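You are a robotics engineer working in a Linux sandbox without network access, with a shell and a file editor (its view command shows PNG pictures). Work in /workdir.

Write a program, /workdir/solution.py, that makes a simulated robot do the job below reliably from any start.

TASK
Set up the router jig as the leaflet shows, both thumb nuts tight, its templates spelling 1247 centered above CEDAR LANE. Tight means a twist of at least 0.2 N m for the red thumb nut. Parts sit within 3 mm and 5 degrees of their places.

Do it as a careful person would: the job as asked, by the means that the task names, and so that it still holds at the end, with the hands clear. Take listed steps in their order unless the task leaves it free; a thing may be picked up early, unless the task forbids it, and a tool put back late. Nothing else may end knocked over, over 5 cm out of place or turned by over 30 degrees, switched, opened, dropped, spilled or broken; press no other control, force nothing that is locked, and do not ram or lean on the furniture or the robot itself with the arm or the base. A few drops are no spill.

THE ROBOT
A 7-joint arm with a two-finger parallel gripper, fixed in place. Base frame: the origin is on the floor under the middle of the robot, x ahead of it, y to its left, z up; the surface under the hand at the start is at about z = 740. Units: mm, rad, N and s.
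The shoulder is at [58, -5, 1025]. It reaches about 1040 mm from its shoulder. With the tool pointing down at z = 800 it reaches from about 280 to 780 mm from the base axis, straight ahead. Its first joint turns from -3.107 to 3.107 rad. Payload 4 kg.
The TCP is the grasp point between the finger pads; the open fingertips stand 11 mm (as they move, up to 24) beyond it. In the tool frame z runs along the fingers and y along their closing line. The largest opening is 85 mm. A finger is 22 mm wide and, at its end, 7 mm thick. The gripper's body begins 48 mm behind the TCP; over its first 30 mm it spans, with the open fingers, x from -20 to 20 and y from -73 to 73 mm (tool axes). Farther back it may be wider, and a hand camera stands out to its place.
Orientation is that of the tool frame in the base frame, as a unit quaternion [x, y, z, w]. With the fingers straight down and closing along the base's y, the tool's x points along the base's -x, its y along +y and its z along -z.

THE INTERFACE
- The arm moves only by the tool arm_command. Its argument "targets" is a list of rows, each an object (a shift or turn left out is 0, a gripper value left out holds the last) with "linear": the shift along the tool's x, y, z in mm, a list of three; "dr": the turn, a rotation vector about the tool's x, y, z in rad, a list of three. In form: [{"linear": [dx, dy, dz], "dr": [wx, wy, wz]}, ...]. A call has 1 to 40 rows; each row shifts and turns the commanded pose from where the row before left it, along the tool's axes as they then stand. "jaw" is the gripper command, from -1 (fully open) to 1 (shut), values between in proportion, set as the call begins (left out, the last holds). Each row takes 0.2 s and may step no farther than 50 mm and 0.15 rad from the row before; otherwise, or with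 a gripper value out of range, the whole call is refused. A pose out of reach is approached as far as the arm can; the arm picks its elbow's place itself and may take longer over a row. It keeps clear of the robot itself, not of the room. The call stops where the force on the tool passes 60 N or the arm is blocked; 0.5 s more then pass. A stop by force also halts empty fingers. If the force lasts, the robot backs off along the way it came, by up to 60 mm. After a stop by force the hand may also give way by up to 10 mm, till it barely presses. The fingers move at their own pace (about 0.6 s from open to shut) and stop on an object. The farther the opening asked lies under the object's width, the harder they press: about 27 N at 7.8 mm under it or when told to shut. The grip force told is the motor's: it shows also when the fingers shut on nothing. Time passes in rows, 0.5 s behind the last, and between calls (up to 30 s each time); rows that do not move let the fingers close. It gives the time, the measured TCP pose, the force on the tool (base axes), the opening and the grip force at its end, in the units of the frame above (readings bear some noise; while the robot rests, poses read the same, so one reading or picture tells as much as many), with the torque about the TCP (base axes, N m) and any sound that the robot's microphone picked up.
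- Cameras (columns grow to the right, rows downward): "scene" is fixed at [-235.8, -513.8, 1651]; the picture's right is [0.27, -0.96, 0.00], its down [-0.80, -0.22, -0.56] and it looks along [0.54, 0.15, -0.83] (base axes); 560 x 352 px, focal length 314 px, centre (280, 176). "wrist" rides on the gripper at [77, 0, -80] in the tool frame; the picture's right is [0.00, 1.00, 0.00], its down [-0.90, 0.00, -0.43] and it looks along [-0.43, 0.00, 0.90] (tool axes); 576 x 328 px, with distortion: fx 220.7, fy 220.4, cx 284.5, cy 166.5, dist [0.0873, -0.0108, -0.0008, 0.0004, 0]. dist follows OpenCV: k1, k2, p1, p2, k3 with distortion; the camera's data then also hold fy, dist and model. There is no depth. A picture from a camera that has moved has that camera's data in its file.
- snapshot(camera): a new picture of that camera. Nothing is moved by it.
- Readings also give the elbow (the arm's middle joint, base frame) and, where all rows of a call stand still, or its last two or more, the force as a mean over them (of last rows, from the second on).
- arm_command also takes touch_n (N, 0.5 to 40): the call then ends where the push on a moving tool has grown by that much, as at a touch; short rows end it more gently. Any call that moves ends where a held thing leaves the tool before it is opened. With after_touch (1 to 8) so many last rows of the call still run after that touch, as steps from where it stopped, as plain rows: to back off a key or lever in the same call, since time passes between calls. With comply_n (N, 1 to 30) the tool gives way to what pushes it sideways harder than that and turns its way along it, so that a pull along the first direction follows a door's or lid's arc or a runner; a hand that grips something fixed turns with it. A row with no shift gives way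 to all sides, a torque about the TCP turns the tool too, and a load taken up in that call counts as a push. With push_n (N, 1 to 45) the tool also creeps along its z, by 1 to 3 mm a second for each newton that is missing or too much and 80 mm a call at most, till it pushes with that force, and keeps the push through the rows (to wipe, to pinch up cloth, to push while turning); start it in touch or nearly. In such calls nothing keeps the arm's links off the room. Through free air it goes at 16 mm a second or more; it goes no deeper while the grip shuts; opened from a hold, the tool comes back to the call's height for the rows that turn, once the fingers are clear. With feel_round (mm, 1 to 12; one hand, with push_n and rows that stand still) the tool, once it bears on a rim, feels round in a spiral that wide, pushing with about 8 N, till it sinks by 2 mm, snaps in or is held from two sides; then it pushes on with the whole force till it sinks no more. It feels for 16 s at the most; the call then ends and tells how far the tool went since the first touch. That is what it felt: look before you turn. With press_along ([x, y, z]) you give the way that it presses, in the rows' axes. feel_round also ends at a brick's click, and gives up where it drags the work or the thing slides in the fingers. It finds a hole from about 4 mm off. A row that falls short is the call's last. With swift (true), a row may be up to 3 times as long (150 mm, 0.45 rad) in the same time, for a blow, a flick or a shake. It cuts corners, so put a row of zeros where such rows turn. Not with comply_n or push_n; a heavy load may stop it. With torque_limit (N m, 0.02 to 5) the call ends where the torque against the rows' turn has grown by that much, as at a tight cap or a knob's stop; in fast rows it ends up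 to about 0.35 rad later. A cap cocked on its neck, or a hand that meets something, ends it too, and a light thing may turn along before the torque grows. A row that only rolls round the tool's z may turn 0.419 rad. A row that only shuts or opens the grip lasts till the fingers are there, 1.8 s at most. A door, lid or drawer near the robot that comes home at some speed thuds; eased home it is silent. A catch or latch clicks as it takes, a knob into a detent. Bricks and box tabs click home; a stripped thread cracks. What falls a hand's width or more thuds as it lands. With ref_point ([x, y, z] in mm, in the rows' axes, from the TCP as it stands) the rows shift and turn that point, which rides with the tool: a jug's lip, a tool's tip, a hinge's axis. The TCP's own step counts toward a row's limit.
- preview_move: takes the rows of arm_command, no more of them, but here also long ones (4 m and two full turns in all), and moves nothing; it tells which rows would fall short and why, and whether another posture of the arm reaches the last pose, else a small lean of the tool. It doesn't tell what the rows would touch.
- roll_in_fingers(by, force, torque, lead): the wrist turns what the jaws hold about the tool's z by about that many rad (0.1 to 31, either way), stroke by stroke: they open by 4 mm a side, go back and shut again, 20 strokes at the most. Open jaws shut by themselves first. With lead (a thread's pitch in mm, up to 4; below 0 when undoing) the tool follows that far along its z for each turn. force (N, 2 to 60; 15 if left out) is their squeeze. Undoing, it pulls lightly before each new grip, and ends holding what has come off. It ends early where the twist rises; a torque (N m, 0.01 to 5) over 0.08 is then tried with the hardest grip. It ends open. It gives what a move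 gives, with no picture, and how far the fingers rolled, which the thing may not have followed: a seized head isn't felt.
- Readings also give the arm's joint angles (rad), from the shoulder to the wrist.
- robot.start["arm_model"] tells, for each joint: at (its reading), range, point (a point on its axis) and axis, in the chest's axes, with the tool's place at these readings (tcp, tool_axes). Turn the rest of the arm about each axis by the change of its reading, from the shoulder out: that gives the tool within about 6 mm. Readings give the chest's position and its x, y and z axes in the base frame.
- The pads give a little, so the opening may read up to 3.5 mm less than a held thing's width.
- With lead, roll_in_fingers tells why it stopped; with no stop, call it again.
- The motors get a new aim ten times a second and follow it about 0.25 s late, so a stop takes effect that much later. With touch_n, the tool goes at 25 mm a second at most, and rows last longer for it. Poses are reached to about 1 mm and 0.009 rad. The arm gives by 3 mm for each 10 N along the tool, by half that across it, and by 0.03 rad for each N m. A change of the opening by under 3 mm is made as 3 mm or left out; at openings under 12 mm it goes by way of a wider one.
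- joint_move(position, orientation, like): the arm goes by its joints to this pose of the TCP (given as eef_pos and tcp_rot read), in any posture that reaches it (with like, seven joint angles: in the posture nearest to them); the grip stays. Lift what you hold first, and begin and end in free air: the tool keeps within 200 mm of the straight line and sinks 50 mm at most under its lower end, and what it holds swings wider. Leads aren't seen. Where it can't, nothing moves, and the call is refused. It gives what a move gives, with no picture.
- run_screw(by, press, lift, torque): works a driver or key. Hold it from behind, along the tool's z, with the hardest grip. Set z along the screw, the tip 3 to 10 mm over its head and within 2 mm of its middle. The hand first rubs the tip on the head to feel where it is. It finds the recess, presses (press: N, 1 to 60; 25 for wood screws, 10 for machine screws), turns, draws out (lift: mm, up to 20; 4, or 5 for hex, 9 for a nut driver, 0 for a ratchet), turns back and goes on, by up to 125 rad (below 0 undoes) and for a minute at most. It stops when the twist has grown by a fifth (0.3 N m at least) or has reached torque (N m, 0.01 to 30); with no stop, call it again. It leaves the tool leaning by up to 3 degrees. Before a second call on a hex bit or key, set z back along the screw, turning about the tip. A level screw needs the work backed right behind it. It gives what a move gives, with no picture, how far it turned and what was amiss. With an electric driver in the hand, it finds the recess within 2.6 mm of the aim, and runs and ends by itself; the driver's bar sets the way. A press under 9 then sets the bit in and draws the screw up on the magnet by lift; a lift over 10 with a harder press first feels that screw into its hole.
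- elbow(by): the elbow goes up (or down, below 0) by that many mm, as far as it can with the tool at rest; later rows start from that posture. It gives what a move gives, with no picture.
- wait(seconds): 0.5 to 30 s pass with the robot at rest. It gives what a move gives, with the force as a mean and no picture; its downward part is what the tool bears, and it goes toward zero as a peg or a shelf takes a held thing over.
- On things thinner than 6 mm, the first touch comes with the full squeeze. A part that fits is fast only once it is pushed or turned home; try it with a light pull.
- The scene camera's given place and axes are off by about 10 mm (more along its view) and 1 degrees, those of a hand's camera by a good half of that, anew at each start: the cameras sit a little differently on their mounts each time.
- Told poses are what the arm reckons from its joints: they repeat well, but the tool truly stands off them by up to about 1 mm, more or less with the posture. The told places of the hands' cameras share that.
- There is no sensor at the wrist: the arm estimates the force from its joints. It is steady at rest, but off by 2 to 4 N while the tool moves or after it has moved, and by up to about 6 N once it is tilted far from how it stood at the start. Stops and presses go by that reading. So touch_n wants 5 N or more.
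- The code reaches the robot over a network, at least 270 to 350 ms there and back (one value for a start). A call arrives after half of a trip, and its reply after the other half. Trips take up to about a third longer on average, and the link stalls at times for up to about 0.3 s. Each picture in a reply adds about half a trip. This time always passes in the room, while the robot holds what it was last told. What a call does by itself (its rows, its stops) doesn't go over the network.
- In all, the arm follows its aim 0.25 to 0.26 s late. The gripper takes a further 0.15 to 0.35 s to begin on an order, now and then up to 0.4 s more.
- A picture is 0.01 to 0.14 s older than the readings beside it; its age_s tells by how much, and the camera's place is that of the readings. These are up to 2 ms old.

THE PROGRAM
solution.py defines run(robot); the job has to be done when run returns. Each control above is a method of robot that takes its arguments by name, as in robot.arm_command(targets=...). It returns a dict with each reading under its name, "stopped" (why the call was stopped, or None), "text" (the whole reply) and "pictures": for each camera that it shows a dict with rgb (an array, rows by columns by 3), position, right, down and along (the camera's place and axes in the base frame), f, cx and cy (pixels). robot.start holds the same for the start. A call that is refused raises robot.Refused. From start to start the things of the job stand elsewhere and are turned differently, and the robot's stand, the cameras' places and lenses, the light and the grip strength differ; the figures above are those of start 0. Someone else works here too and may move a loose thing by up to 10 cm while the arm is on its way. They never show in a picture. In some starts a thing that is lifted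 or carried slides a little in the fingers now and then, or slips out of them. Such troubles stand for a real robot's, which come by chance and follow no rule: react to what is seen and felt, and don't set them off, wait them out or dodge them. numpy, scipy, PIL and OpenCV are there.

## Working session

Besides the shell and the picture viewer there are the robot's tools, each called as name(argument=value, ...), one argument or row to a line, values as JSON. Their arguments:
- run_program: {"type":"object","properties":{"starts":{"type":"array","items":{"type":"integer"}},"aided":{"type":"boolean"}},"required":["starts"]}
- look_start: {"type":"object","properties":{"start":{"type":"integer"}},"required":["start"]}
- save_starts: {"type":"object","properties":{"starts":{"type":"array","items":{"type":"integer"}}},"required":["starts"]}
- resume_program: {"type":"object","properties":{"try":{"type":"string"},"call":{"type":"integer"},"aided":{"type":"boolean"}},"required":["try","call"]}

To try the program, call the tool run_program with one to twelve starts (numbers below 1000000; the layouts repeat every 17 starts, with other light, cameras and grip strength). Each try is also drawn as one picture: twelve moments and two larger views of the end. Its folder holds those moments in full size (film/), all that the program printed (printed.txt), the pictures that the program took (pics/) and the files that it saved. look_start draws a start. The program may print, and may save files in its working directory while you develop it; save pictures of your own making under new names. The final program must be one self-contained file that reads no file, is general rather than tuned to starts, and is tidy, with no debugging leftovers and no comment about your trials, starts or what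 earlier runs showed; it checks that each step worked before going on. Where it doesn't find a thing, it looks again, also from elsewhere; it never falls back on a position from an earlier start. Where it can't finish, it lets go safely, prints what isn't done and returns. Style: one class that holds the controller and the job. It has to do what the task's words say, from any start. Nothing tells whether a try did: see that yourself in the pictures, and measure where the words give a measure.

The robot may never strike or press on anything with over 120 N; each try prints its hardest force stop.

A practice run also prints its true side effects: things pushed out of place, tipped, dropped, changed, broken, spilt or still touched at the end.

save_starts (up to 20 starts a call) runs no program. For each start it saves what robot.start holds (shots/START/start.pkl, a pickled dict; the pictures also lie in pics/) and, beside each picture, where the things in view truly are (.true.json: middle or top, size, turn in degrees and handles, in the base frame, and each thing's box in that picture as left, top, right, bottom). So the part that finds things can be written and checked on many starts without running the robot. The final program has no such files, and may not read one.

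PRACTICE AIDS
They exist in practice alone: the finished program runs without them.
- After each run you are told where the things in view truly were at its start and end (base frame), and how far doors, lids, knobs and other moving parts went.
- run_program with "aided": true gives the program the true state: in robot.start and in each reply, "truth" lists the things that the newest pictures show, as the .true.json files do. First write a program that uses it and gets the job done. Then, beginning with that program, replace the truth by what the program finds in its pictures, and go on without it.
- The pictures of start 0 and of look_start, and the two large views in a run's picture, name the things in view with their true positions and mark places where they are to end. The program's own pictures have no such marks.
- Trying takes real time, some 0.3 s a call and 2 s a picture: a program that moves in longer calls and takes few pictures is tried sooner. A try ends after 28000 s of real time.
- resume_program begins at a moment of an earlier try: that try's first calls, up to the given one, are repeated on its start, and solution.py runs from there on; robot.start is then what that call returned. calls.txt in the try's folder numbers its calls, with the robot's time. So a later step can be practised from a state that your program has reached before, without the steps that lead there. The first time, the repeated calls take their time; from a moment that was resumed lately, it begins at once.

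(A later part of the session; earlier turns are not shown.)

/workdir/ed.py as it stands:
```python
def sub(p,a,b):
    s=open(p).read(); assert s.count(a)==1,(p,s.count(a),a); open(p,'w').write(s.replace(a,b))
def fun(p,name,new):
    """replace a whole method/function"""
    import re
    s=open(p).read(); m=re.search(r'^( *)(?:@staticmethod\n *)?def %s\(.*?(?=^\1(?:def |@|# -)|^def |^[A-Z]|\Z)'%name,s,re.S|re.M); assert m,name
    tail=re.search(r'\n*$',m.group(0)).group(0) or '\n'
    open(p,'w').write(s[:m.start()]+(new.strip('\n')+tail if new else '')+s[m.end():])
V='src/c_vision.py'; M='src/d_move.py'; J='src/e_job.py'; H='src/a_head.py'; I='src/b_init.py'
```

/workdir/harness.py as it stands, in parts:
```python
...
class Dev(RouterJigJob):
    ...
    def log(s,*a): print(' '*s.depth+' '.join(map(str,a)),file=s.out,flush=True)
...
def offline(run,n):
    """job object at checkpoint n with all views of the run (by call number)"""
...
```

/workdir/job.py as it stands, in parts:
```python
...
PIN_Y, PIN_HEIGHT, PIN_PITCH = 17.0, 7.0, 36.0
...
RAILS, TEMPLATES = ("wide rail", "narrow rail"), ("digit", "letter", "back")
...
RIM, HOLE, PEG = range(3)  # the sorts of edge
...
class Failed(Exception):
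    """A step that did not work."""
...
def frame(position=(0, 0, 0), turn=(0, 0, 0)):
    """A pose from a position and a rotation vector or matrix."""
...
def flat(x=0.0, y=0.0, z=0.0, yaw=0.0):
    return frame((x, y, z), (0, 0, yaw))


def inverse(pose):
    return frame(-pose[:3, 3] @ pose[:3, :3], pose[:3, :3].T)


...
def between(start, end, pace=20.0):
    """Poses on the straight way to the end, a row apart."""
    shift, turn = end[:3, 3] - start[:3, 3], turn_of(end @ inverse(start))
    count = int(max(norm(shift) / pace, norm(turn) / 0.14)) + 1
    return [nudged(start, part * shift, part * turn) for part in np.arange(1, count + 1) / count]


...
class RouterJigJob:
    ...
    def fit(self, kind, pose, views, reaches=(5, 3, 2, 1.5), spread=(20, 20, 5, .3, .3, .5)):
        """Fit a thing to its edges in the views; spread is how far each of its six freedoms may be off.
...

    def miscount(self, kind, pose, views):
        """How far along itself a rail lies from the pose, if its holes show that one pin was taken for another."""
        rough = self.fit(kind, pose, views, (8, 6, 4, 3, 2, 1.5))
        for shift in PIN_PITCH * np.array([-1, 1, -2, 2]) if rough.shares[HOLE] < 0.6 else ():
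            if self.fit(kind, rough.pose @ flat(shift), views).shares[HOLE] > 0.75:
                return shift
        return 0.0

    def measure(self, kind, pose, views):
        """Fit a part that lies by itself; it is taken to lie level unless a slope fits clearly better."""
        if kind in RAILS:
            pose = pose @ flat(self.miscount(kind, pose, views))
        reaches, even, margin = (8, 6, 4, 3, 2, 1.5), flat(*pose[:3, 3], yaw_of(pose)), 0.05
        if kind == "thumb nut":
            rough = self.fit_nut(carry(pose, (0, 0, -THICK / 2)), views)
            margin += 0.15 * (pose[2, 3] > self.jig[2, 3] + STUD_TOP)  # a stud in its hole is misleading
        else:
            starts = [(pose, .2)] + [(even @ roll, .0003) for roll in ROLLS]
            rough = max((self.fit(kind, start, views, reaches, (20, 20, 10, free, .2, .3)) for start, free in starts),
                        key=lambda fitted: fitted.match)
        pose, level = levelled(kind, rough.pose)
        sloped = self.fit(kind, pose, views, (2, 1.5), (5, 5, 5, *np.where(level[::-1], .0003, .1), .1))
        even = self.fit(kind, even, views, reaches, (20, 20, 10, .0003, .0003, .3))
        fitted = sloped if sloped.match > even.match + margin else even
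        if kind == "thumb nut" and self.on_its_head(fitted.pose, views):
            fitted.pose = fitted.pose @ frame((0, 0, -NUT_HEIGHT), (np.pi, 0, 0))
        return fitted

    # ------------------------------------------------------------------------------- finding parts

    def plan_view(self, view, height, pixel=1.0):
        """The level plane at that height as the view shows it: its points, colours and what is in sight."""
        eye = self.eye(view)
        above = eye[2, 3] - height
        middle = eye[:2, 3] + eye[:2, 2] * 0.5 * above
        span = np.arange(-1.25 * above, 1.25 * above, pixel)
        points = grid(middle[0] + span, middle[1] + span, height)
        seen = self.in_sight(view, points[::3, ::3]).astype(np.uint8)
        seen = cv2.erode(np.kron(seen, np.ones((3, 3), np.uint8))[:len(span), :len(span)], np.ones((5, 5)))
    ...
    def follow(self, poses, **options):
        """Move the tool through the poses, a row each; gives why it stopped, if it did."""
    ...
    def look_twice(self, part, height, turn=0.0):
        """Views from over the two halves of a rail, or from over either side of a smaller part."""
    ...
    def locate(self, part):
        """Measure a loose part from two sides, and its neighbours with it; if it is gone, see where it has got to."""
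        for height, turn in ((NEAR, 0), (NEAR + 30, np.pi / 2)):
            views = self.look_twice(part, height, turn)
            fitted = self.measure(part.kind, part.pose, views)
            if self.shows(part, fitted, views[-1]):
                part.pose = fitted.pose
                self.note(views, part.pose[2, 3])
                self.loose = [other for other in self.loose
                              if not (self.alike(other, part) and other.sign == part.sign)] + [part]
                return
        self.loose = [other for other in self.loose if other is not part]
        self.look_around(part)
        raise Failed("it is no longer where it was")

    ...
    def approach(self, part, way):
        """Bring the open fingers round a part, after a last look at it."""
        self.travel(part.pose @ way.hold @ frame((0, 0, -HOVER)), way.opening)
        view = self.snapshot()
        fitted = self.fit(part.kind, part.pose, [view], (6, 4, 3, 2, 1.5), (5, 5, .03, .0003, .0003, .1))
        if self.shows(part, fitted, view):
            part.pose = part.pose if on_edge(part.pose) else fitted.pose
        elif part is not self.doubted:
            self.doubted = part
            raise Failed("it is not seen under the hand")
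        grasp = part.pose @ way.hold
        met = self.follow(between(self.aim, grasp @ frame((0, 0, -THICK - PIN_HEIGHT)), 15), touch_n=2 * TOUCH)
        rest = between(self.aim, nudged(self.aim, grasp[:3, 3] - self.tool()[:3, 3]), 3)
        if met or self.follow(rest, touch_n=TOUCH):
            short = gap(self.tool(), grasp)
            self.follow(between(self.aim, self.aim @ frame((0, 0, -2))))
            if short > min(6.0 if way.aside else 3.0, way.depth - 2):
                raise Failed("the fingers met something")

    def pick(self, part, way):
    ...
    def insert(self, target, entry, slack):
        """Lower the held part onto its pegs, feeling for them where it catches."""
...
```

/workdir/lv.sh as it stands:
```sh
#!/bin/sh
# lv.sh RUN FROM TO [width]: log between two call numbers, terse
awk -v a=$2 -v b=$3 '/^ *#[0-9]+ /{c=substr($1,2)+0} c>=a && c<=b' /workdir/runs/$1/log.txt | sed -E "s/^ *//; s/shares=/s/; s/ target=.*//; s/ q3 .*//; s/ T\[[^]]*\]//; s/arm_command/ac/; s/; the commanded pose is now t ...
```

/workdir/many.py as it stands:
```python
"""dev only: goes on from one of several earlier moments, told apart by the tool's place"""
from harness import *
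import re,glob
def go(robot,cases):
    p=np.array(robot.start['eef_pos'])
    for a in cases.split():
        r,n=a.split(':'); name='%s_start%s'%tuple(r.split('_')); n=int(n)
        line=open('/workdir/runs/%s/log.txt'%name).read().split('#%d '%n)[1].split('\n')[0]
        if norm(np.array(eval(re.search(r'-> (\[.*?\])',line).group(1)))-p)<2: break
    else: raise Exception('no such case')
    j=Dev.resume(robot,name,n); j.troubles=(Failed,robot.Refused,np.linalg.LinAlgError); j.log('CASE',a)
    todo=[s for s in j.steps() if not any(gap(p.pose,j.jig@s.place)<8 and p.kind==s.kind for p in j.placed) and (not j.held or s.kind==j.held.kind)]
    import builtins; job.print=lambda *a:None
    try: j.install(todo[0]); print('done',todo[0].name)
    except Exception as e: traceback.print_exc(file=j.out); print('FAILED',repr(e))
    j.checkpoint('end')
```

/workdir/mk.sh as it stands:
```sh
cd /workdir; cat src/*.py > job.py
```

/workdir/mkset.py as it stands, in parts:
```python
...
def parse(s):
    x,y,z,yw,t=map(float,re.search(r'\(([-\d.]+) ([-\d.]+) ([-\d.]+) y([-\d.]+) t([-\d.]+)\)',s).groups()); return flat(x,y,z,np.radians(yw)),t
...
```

```bash
cd /workdir; python3 - <<'E'
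from ed import *
fun(V,'miscount','')
sub(V,'''        if kind in RAILS:
            pose = pose @ flat(self.miscount(kind, pose, views))
''','')
sub(V,'''        return fitted

    # ------------------------------------------------------------------------------- finding parts
''','''        return fitted

    def recount(self, kind, fitted, views):
        """Put a rail's fit right if its holes show that one of its pins has been taken for another."""
        for count in (-1, 1, -2, 2) if kind in RAILS and fitted.shares[HOLE] < 0.7 else ():
            shifted = self.fit(kind, fitted.pose @ flat(count * PIN_PITCH), views, spread=(20, 2, 2, .1, .1, .1))
            if shifted.shares[HOLE] > max(0.7, fitted.shares[HOLE] + 0.25) and shifted.match > fitted.match - 0.02:
                return self.measure(kind, shifted.pose, views)
        return fitted

    # ------------------------------------------------------------------------------- finding parts
''')
sub(J,'''            views = self.look_twice(part, height, turn)
            fitted = self.measure(part.kind, part.pose, views)
''','''            views = self.look_twice(part, height, turn)
            fitted = self.recount(part.kind, self.measure(part.kind, part.pose, views), views)
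''')
E
sh mk.sh; grep -n -B3 -A3 "def measure" job.py | head -12; cat > t66.py <<'E'
from t65 import *
def cases2(run):
    L=open('runs/%s/log.txt'%run).read().split('\n'); ck=None
    for i,l in enumerate(L):
        m=re.search(r'> locate \[<(wide rail|narrow rail) ',l)
        if m:
            k=i+1; sn=[]
            while '< measure' not in L[k] and k<i+14:
                if 'snap' in L[k]: sn.append(int(re.search(r'#(\d+)',L[k]).group(1)))
                k+=1
            a=[float(x) for x in re.findall(r'-?[\d.]+',L[k].split('measure')[-1])]
            if len(sn)==2 and '< measure' in L[k] and a[4]<1: yield m.group(1),sn,flat(*a[:3],np.radians(a[3]))
for run in sys.argv[1:]:
    C=list(cases2(run))[:7]
    ck=[int(l.split()[1]) for l in open('runs/%s/log.txt'%run) if 'CHECKPOINT' in l][1]
    j,V=offline(run,ck); out=[]
    for kind,sn,pose in C:
        vs=[V[n] for n in sn]; o=[]
        for off in (flat(),flat(39,1),flat(-70,-1)):
            f=j.recount(kind,j.measure(kind,pose@off,vs),vs); o.append('%d'%round((inverse(pose)@f.pose)[0,3])+'?'*(not f.sure))
        out.append(kind[0]+'/'.join(o))
    print(run[9:],*out)
E
python3 t66.py 046_start385 046_start337 046_start392 046_start336 035_start434 035_start435 035_start436 035_start438 035_start439 035_start440 035_start441 035_start442 2>&1 | cut -c1-170
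```

```text
651-        light = np.log([self.colours(view, rings)[0].sum(-1) + 10 for view in views])
652-        return pose[2, 2] > 0.85 and np.abs(light[:, 0] - light[:, 1]).mean() > 0.2
653-
654:    def measure(self, kind, pose, views):
655-        """Fit a part that lies by itself; it is taken to lie level unless a slope fits clearly better."""
656-        reaches, even, margin = (8, 6, 4, 3, 2, 1.5), flat(*pose[:3, 3], yaw_of(pose)), 0.05
657-        if kind == "thumb nut":
385 w0/0/0 w36/36/-72 w36/36/-72 w36/36/-72 w36/36/-72 w36/36/-72 w36/36/-72
337 w0/0/0 w0/0/0 w0/36/-72 n0/0/0 n0/0/0 n0/78/0
392 w0/0/0 w0/0/0 w0/0/0 w0/0/0 n0/0/0 n0/0/0 n0/0/0
336 w0/0/0 w0/0/0 n0/0/0 n0/0/0 n0/0/0 n0/0/0 n0/0/0
434 w0/0/0 w0/0/0 n0/40/0 n0/0/0 n0/0/0 n0/0/0 n0/0/0
435 w0/0/0 w0/0/0 n0/0/0 n0/0/0 n0/0/0 n0/39/0
436 w0/0/0 w0/0/0 n0/0/0 n0/0/0 n0/0/0 n0/0/0
438 w0/0/0 w0/0/0 n0/40/0 n0/0/0 n0/0/0 n0/0/0
439 w0/0/0 w0/0/0 n0/0/0 n0/0/0 n0/36/0 n0/0/0
440 w0/0/0 w0/0/0 n0/0/0 n0/0/0 n0/0/0 n0/0/0
441 w0/0/0 w0/0/0 n0/0/0 n0/0/0 n0/0/0
442 w0/0/0 w0/0/0 n0/0/0 n0/36/0 n0/0/0 n0/40/0
```

```bash
cd /workdir; cat > solution.py <<'E'
import sys; sys.path.insert(0,'/workdir')
from many import go
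def run(robot):
    go(robot,'046_337:135 046_385:79 046_384:320 046_333:79')
E
grep -n "CHECKPOINT.*recover" runs/046_start384/log.txt runs/046_start333/log.txt | cut -c1-90; sed -n '/DROP/,$p' runs/046_start333/log.txt | grep -v "^ *#" | cut -c1-150 | tail -n +28 | head -30
```

```text
runs/046_start384/log.txt:96: CHECKPOINT 57 recover [] real 305s cpu 48s
runs/046_start384/log.txt:160: CHECKPOINT 86 recover [] real 459s cpu 76s
runs/046_start384/log.txt:212: CHECKPOINT 110 recover [] real 497s cpu 81s
runs/046_start384/log.txt:252: CHECKPOINT 130 recover [] real 582s cpu 99s
runs/046_start384/log.txt:436: CHECKPOINT 217 recover [] real 749s cpu 113s
runs/046_start384/log.txt:479: CHECKPOINT 238 recover [] real 809s cpu 133s
runs/046_start384/log.txt:638: CHECKPOINT 320 recover [] real 945s cpu 147s
runs/046_start333/log.txt:94: CHECKPOINT 55 recover [] real 206s cpu 29s
runs/046_start333/log.txt:145: CHECKPOINT 79 recover [] real 335s cpu 53s
  DROP wide rail None (0.11 0.51 61.11 yaw -0.01 pitch 1.05 roll -0.01) v 38
  FAILED in insert : dropped on purpose
 CHECKPOINT 79 recover [] real 335s cpu 53s
 > recover []
  > look_around [<wide rail (427.86 -379.05 839.79 y-135.08 t1.05)>]
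   > note 
   < note   na(-11,-129,-12,t0) na(-15,-231,-12,t0) cl(333,92,-19,t11) 5(-354,-10,-19,t0) D(294,-10,-18,t0) 1(-354,-92,-20,t0) A(364,-20,-18,t0) 7(413
   > find_fallen_rail 
   < find_fallen_rail  [<wide rail (393.27 -236.39 761.62 y-137.86 t28.90) score=0.53>] 
 > measure 
 < measure  <(434.68 -392.47 790.96 y-134.66 t0.00) score=0.05 shares=[0.15 0.31 0.25]> 
 > find [<wide rail>]
 < find  <wide rail (393.27 -236.39 761.62 y-137.86 t28.90) score=0.53> 
 > locate [<wide rail (393.27 -236.39 761.62 y-137.86 t28.90) score=0.53>]
  > measure 
  < measure  <(392.15 -234.30 760.77 y-137.40 t24.60) score=0.40 shares=[0.45 0.25 0.33]> 
  > measure 
  < measure  <(396.45 -236.52 766.38 y-137.60 t0.00) score=0.07 shares=[0.07 0.12 0.43]> 
  > look_around [<wide rail (393.27 -236.39 761.62 y-137.86 t28.90) score=0.53>]
   > note 
   < note   na(-10,-129,-13,t0) na(-15,-231,-12,t0) L(-354,-175,-20,t0) 1(-354,-93,-19,t0) 2(285,-79,-19,t0) R(295,-175,-20,t0) 4(-289,-233,-20,t13) A
   > find_fallen_rail 
   < find_fallen_rail  [] 
  FAILED in locate : it is no longer where it was
 > measure 
 < measure  <(434.66 -389.86 791.76 y-134.98 t0.00) score=0.08 shares=[0.17 0.47 0.24]> 
 > find [<wide rail>]
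  > note 
  < note   L(-355,-175,-19,t0) N(-463,-81,-22,t10) E(-458,-202,-21,t13) 4(-291,-234,-22,t12) M(-295,-93,-20,t0) 1(-356,-94,-18,t0) th(-437,-10,-28,t0)
  > note 
```

resume_program(
  try="046_start337",
  call=135,
)

```text
start 337: the program ran to its end; ended at 1127 s after 305 calls; force stops 0; side effects: none; picture: runs/047_start337/film.png
truly, at the start (base frame, mm): router jig bed middle [467.0, -357.0, 775.0], turned -135.0 degrees; narrow pin rail middle [312.0, -179.0, 764.0], turned -134.0 degrees; wide pin rail middle [349.0, -215.0, 764.0], turned -134.0 degrees; narrow pin rail middle [385.0, -250.0, 764.0], turned -134.0 degrees; clamp bar middle [763.0, -151.0, 753.0], turned 135.0 degrees; clamp bar middle [222.0, -713.0, 753.0], turned -67.0 degrees; number one template middle [653.0, -40.0, 753.0], turned -135.0 degrees; number two template middle [193.0, -500.0, 753.0], turned -135.0 degrees; number four template middle [552.0, -25.0, 753.0], turned -135.0 degrees; number seven template middle [108.0, -585.0, 753.0], turned -135.0 degrees; letter c template middle [93.0, -484.0, 753.0], turned -135.0 degrees; letter e template middle [625.0, 86.0, 753.0], turned -129.0 degrees; letter d template middle [233.0, -564.0, 753.0], turned 89.0 degrees; letter a template middle [669.0, -142.0, 753.0], turned -135.0 degrees; letter r template middle [135.0, -442.0, 753.0], turned -135.0 degrees; letter l template middle [595.0, 18.0, 753.0], turned -135.0 degrees
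truly, at the end (base frame, mm): router jig bed middle [467.0, -357.0, 775.0], turned -135.0 degrees; narrow pin rail middle [394.0, -270.0, 751.0], turned -135.0 degrees; wide pin rail middle [467.0, -358.0, 787.0], turned -135.0 degrees; narrow pin rail middle [510.0, -400.0, 787.0], turned -135.0 degrees; clamp bar middle [763.0, -151.0, 753.0], turned 135.0 degrees; clamp bar middle [222.0, -713.0, 753.0], turned -67.0 degrees; number one template middle [653.0, -40.0, 753.0], turned -135.0 degrees; number two template middle [193.0, -500.0, 753.0], turned -135.0 degrees; number four template middle [552.0, -25.0, 753.0], turned -135.0 degrees; number seven template middle [108.0, -585.0, 753.0], turned -135.0 degrees; letter c template middle [93.0, -484.0, 753.0], turned -135.0 degrees; letter e template middle [625.0, 86.0, 753.0], turned -129.0 degrees; letter a template middle [669.0, -142.0, 753.0], turned -135.0 degrees; letter r template middle [135.0, -442.0, 753.0], turned -135.0 degrees; letter l template middle [595.0, 18.0, 753.0], turned -135.0 degrees; letter a template middle [150.0, -542.0, 753.0], turned -135.0 degrees
FAILED Failed(Failed('the fingers did not close on it'))
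```

resume_program(
  try="046_start385",
  call=79,
)

```text
start 385: the program ran to its end; ended at 393 s after 48 calls; force stops 0; side effects: none; picture: runs/048_start385/film.png
truly, at the start (base frame, mm): router jig bed middle [483.0, 78.0, 775.0], turned -90.0 degrees; narrow pin rail middle [248.0, 78.0, 764.0], turned -90.0 degrees; wide pin rail middle [299.0, 78.0, 764.0], turned -90.0 degrees; narrow pin rail middle [350.0, 78.0, 764.0], turned -90.0 degrees; clamp bar middle [578.0, 414.0, 751.0], turned -7.0 degrees; clamp bar middle [554.0, -282.0, 753.0], turned -179.0 degrees; number one template middle [390.0, 433.0, 753.0], turned -90.0 degrees; number two template middle [352.0, -218.0, 753.0], turned 167.0 degrees; number four template middle [281.0, 369.0, 753.0], turned 55.0 degrees; number seven template middle [398.0, -344.0, 753.0], turned -89.0 degrees; letter c template middle [316.0, -285.0, 753.0], turned -89.0 degrees; letter e template middle [274.0, 527.0, 753.0], turned -163.0 degrees; letter d template middle [480.0, -223.0, 753.0], turned -89.0 degrees; letter a template middle [518.0, 523.0, 753.0], turned 177.0 degrees; letter r template middle [285.0, -222.0, 753.0], turned 176.0 degrees; letter l template middle [308.0, 433.0, 753.0], turned -90.0 degrees
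truly, at the end (base frame, mm): router jig bed middle [483.0, 78.0, 775.0], turned -90.0 degrees; narrow pin rail middle [248.0, 78.0, 764.0], turned -90.0 degrees; wide pin rail middle [483.0, 78.0, 787.0], turned -90.0 degrees; narrow pin rail middle [350.0, 78.0, 764.0], turned -90.0 degrees; clamp bar middle [578.0, 414.0, 751.0], turned -7.0 degrees; clamp bar middle [554.0, -282.0, 753.0], turned -179.0 degrees; number one template middle [390.0, 433.0, 753.0], turned -90.0 degrees; number two template middle [352.0, -218.0, 753.0], turned 167.0 degrees; number four template middle [281.0, 369.0, 753.0], turned 55.0 degrees; number seven template middle [398.0, -344.0, 753.0], turned -89.0 degrees; letter c template middle [316.0, -285.0, 753.0], turned -89.0 degrees; letter e template middle [274.0, 527.0, 753.0], turned -163.0 degrees; letter d template middle [480.0, -223.0, 753.0], turned -89.0 degrees; letter a template middle [518.0, 523.0, 753.0], turned 177.0 degrees; letter r template middle [285.0, -222.0, 753.0], turned 176.0 degrees; letter l template middle [308.0, 433.0, 753.0], turned -90.0 degrees
done wide rail
```

```bash
cd /workdir; ./lv.sh 047_start337 135 200 150 | grep -v "joint_move" | grep -E "plan|touch_n|jaw: 1.0|FAILED|locate" | head -40
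```

```text
< locate   (-10.74 -106.79 -31.01 yaw 0.05 pitch 0.01 roll -98.21)
< plan  <hold=(0.00 -22.01 -11.91 y0.00 t78.54) opening=20.00 depth=8.50 cost=23.08> 
#150 428s ac[2] {touch_n: 12.0} -> [392.3, -266.9, 787.4] F[0.0, -0.7, 1.8] w20.4
#151 430s ac[6] {touch_n: 6.0} -> [393.1, -268.3, 777.1] F[-0.3, 0.0, 0.5] w20.4
< locate   (-10.75 -106.89 -31.08 yaw 0.04 pitch -0.03 roll -97.49)
< plan  <hold=(-7.09 -20.95 -11.70 y-16.87 t79.06) opening=20.00 depth=8.50 cost=30.55> 
#167 461s ac[2] {touch_n: 12.0} -> [400.7, -258.9, 786.0] F[0.6, 0.2, 1.8] w20.1
#168 463s ac[6] {touch_n: 6.0} -> [399.3, -261.0, 777.7] F[0.1, -1.4, 2.3] w20.1
< locate   (-10.76 -106.79 -30.92 yaw 0.04 pitch -0.02 roll -97.87)
< plan  <hold=(7.09 -20.95 -11.70 y-163.13 t79.06) opening=20.00 depth=8.50 cost=35.98> 
#184 515s ac[2] {touch_n: 12.0} -> [384.3, -275.8, 786.0] F[-0.1, -1.1, 2.2] w19.6
#185 517s ac[6] {touch_n: 6.0} -> [385.6, -274.4, 777.7] F[-0.2, -0.6, 2.4] w19.6
< locate   (-10.74 -106.61 -31.08 yaw 0.02 pitch 0.04 roll -96.81)
< plan  <hold=(0.00 -25.00 -8.00 y0.00 t90.00) opening=20.00 depth=8.50 cost=40.84> 
```

```bash
cd /workdir; python3 - <<'E'
from ed import *
sub(J,'''            self.follow(between(self.aim, self.aim @ frame((0, 0, -2))))
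            if short > min(6.0 if way.aside else 3.0, way.depth - 2):
                raise Failed("the fingers met something")
''','''            if way.aside and short < way.depth - 1:  # a hold on its very edge may do
                return
            self.follow(between(self.aim, self.aim @ frame((0, 0, -2))))
            if short > min(3.0, way.depth - 2):
                raise Failed("the fingers met something")
''')
E
sh mk.sh
```

```text
(no output)
```

resume_program(
  try="046_start337",
  call=135,
)

```text
start 337: the program ran to its end; ended at 1065 s after 349 calls; force stops 0; side effects: none; picture: runs/049_start337/film.png
truly, at the start (base frame, mm): router jig bed middle [467.0, -357.0, 775.0], turned -135.0 degrees; narrow pin rail middle [312.0, -179.0, 764.0], turned -134.0 degrees; wide pin rail middle [349.0, -215.0, 764.0], turned -134.0 degrees; narrow pin rail middle [385.0, -250.0, 764.0], turned -134.0 degrees; clamp bar middle [763.0, -151.0, 753.0], turned 135.0 degrees; clamp bar middle [222.0, -713.0, 753.0], turned -67.0 degrees; number one template middle [653.0, -40.0, 753.0], turned -135.0 degrees; number two template middle [193.0, -500.0, 753.0], turned -135.0 degrees; number four template middle [552.0, -25.0, 753.0], turned -135.0 degrees; number seven template middle [108.0, -585.0, 753.0], turned -135.0 degrees; letter c template middle [93.0, -484.0, 753.0], turned -135.0 degrees; letter e template middle [625.0, 86.0, 753.0], turned -129.0 degrees; letter d template middle [233.0, -564.0, 753.0], turned 89.0 degrees; letter a template middle [669.0, -142.0, 753.0], turned -135.0 degrees; letter r template middle [135.0, -442.0, 753.0], turned -135.0 degrees; letter l template middle [595.0, 18.0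, 753.0], turned -135.0 degrees
truly, at the end (base frame, mm): router jig bed middle [467.0, -357.0, 775.0], turned -135.0 degrees; narrow pin rail middle [385.0, -294.0, 748.0], turned -135.0 degrees; wide pin rail middle [467.0, -358.0, 787.0], turned -135.0 degrees; narrow pin rail middle [510.0, -400.0, 787.0], turned -135.0 degrees; clamp bar middle [763.0, -151.0, 753.0], turned 135.0 degrees; clamp bar middle [222.0, -713.0, 753.0], turned -67.0 degrees; number one template middle [653.0, -40.0, 753.0], turned -135.0 degrees; number four template middle [552.0, -25.0, 753.0], turned -135.0 degrees; letter c template middle [93.0, -484.0, 753.0], turned -135.0 degrees; letter e template middle [625.0, 86.0, 753.0], turned -129.0 degrees; letter a template middle [669.0, -142.0, 753.0], turned -135.0 degrees; letter r template middle [135.0, -442.0, 753.0], turned -135.0 degrees; letter l template middle [595.0, 18.0, 753.0], turned -135.0 degrees; letter n template middle [695.0, 2.0, 753.0], turned -135.0 degrees; letter e template middle [49.0, -544.0, 753.0], turned -17.0 degrees; red thumb nut middle [754.0, -57.0, 755.0], turned 45.0 degrees
FAILED Failed(Failed('the fingers did not close on it'))
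```

```bash
cd /workdir; ./lv.sh 049_start337 135 500 150 | grep -v "joint_move" | grep -E "plan|touch_n: 6|jaw: 1.0|FAILED|< locate|check_grip|TEXT.*left|set_aside" | head -60
```

```text
< locate   (-10.76 -106.68 -30.80 yaw 0.05 pitch -0.02 roll -97.65)
< plan  <hold=(0.00 -22.01 -11.91 y0.00 t78.54) opening=20.00 depth=8.50 cost=23.45> 
#151 429s ac[6] {touch_n: 6.0} -> [393.0, -267.9, 776.9] F[-1.3, -0.1, 1.9] w20.4
#152 430s ac[1] {jaw: 1.0} -> [393.1, -268.0, 777.8] F[-0.5, -0.1, 3.6] w0.0
FAILED in pick : the fingers did not close on it
< locate   (-10.67 -109.16 -31.16 yaw 0.70 pitch 0.00 roll -97.13)
< plan  <hold=(-7.09 -21.35 -9.74 y-16.87 t79.06) opening=20.00 depth=8.50 cost=24.76> 
#169 464s ac[6] {touch_n: 6.0} -> [399.4, -260.6, 777.7] F[-0.1, -1.2, 1.1] w20.1
< locate   (-10.60 -108.90 -31.37 yaw 0.67 pitch 0.01 roll -94.04)
< plan  <hold=(0.00 -23.00 -6.00 y0.00 t90.00) opening=20.00 depth=8.50 cost=29.45> 
#186 512s ac[6] {touch_n: 6.0} -> [395.5, -270.6, 779.6] F[0.3, -0.7, 0.8] w19.6
< locate   (-10.83 -109.20 -31.15 yaw 0.65 pitch 0.04 roll -96.69)
< plan  <hold=(7.09 -21.35 -9.74 y-163.13 t79.06) opening=20.00 depth=8.50 cost=35.46> 
#203 548s ac[6] {touch_n: 6.0} -> [385.4, -273.7, 777.1] F[0.5, -0.1, 2.0] w19.6
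< locate   (-10.87 -109.07 -30.68 yaw 0.66 pitch 0.07 roll -96.77)
< plan  <hold=(0.00 -20.77 -17.68 y0.00 t55.62) opening=20.00 depth=8.50 cost=41.15> 
#220 584s ac[6] {touch_n: 6.0} -> [384.7, -260.5, 776.3] F[-0.2, -0.8, 1.0] w19.6
#221 586s ac[1] {jaw: 1.0} -> [384.7, -260.4, 776.3] F[-0.3, -1.0, 0.8] w0.0
FAILED in pick : the fingers did not close on it
< locate   (-10.71 -108.51 -31.12 yaw 0.70 pitch 0.07 roll -95.89)
< plan  <hold=(-0.00 -21.03 -13.71 y-180.00 t67.08) opening=20.00 depth=8.50 cost=48.25> 
#238 620s ac[6] {touch_n: 6.0} -> [389.0, -263.9, 775.5] F[-1.5, 0.1, 0.4] w20.1
#239 621s ac[1] {jaw: 1.0} -> [389.3, -264.7, 777.0] F[-0.9, -0.1, 2.8] w0.0
FAILED in pick : the fingers did not close on it
< locate   (-8.26 -112.21 -24.29 yaw 0.75 pitch 0.00 roll -30.33)
< plan  <hold=(-0.00 -6.93 26.15 y90.00 t145.62) opening=50.00 depth=8.50 cost=15.21> 
#261 672s ac[6] {touch_n: 6.0} -> [398.9, -277.4, 780.4] F[-1.3, -0.4, 1.7] w50.3
#262 674s ac[1] {jaw: 1.0} -> [399.2, -278.6, 783.0] F[-1.7, -1.9, 7.1] w0.0
FAILED in pick : the fingers did not close on it
< locate   (-8.22 -112.44 -24.52 yaw 0.65 pitch -0.01 roll -28.97)
< plan  <hold=(-0.00 0.00 23.70 y90.00 t180.00) opening=50.00 depth=8.50 cost=24.28> 
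#282 712s ac[6] {touch_n: 6.0} -> [406.6, -283.3, 783.1] F[-1.2, 0.1, 2.1] w50.3
< locate   (-13.46 -113.24 -24.36 yaw 0.82 pitch -1.73 roll 22.69)
< plan  <hold=(-0.00 0.00 23.70 y90.00 t180.00) opening=50.00 depth=8.50 cost=19.81> 
#298 737s ac[6] {touch_n: 6.0} -> [392.1, -260.8, 777.8] F[-1.7, -0.6, 3.6] w50.3
#299 739s ac[1] {jaw: 1.0} -> [391.6, -260.6, 779.2] F[-0.6, -0.4, 6.5] w0.0
FAILED in pick : the fingers did not close on it
< locate   (-12.34 -111.84 -21.93 yaw 0.50 pitch -0.02 roll 0.00)
< plan  <hold=(-0.00 0.00 23.70 y90.00 t180.00) opening=50.00 depth=8.50 cost=23.07> 
#316 768s ac[6] {touch_n: 6.0} -> [399.0, -270.9, 780.2] F[0.4, -1.3, 1.6] w50.3
#317 770s ac[1] {jaw: 1.0} -> [399.3, -271.2, 780.8] F[0.4, -1.7, 2.9] w0.0
FAILED in pick : the fingers did not close on it
< locate   (-11.25 -111.95 -22.75 yaw 0.47 pitch -0.02 roll 0.00)
< plan  <hold=(-0.00 -4.00 23.70 y90.00 t180.00) opening=50.00 depth=8.50 cost=28.47> 
#333 796s ac[6] {touch_n: 6.0} -> [395.1, -267.9, 779.0] F[-0.2, 0.2, 0.5] w50.3
#334 797s ac[1] {jaw: 1.0} -> [395.7, -268.2, 780.9] F[0.2, 0.4, 3.5] w0.0
FAILED in pick : the fingers did not close on it
< locate   (-10.17 -111.48 -21.00 yaw 0.40 pitch -0.02 roll -0.03)
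< plan  <hold=(0.00 0.00 15.50 y0.00 t180.00) opening=18 depth=8.50 cost=32.78
#350 824s ac[6] {touch_n: 6.0} -> [397.2, -269.7, 778.5] F[-0.4, -1.3, 0.0] w18.4
< locate   (-8.73 -111.91 -22.67 yaw 0.36 pitch 0.85 roll 16.89)
< plan  <hold=(-0.00 0.00 23.70 y90.00 t180.00) opening=50.00 depth=8.50 cost=34.23> 
#366 852s ac[6] {touch_n: 6.0} -> [388.8, -268.2, 778.2] F[-0.6, -1.2, 1.5] w50.3
#367 854s ac[1] {jaw: 1.0} -> [388.3, -268.3, 779.0] F[-0.5, -1.3, 2.1] w0.0
FAILED in pick : the fingers did not close on it
< locate   (-5.36 -108.38 -26.09 yaw -0.21 pitch 1.02 roll 16.54)
< plan  <hold=(-0.00 0.00 23.70 y90.00 t180.00) opening=50.00 depth=8.50 cost=39.20> 
#382 877s ac[6] {touch_n: 6.0} -> [389.6, -273.2, 775.7] F[-0.7, 0.0, 2.3] w50.0
#383 879s ac[1] {jaw: 1.0} -> [389.3, -273.5, 775.3] F[-0.2, -0.5, 0.4] w4.4
FAILED in pick : the fingers did not close on it
```

```bash
cd /workdir; python3 - <<'E'
from ed import *
sub(J,'''            if way.aside and short < way.depth - 1:  # a hold on its very edge may do
                return
''','')
E
sh mk.sh; cp job.py solution.py; cp job.py job_v7.py
awk 'length>120' solution.py | wc -l; python3 -m pyflakes solution.py 2>&1 | head; python3 - <<'E'
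import ast,re
s=open('/workdir/solution.py').read(); t=ast.parse(s)
names=[n.name for n in ast.walk(t) if isinstance(n,ast.FunctionDef)]
for n in t.body:
    if isinstance(n,ast.Assign):
        names+=[x.id for x in ast.walk(n.targets[0]) if isinstance(x,ast.Name)]
print('used once:',[n for n in names if len(re.findall(r'\b%s\b'%n,s))<2])
print([l for l in s.split('\n') if re.search(r'open\(|pickle|truth|import |start \d|run \d|debug',l)])
E
diff final_034.py solution.py | grep -c '^[<>]'; diff src_v6/e_job.py src/e_job.py; cat chk.py
```

```text
0
python3.13: No module named pyflakes
used once: ['__init__']
['from contextlib import suppress', 'from functools import lru_cache', 'from itertools import product', 'from types import SimpleNamespace as Record', 'import cv2', 'import numpy as np', 'from scipy.optimize import least_squares', 'from scipy.spatial.transform import Rotation']
95
76c76
<             fitted = self.measure(part.kind, part.pose, views)
---
>             fitted = self.recount(part.kind, self.measure(part.kind, part.pose, views), views)
114d113
<                 self.blocked.append(grasp)
122d120
<             self.blocked.append(self.aim)
288a287
>                 self.blocked.append(part.pose @ way.hold)  # till it has worked
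290a290
>                 self.blocked.pop()
"""dev: deviation of reported true end positions from the nominal places"""
import numpy as np, sys
COL=36*(np.arange(10)-4.5)
def check(tag,yaw,nums):
    p=np.reshape(nums,(-1,2)).astype(float); bed=p[0]
    a=np.radians(yaw); R=np.array([[np.cos(a),-np.sin(a)],[np.sin(a),np.cos(a)]])
    loc=(p[1:]-bed)@R
    opts=[[(0,60),(0,-60)],[(0,0)],[(0,60),(0,-60)],[(205,0),(-205,0)],[(205,0),(-205,0)]]
    opts+=[[(COL[k],38.5)] for k in (3,4,5,6)]
    opts+=[[(COL[k],-38.5) for k in ks] for ks in ((0,),(1,9),(2,),(3,7),(4,),(6,))]
    d=[min(np.hypot(*(l-o)) for o in os) for l,os in zip(loc,opts)]
    print(tag,'worst %.1f mm'%max(d))
if __name__=='__main__':
    for line in sys.stdin:
        v=line.split()
        if v: check(v[0],float(v[1]),list(map(float,v[2:])))
```

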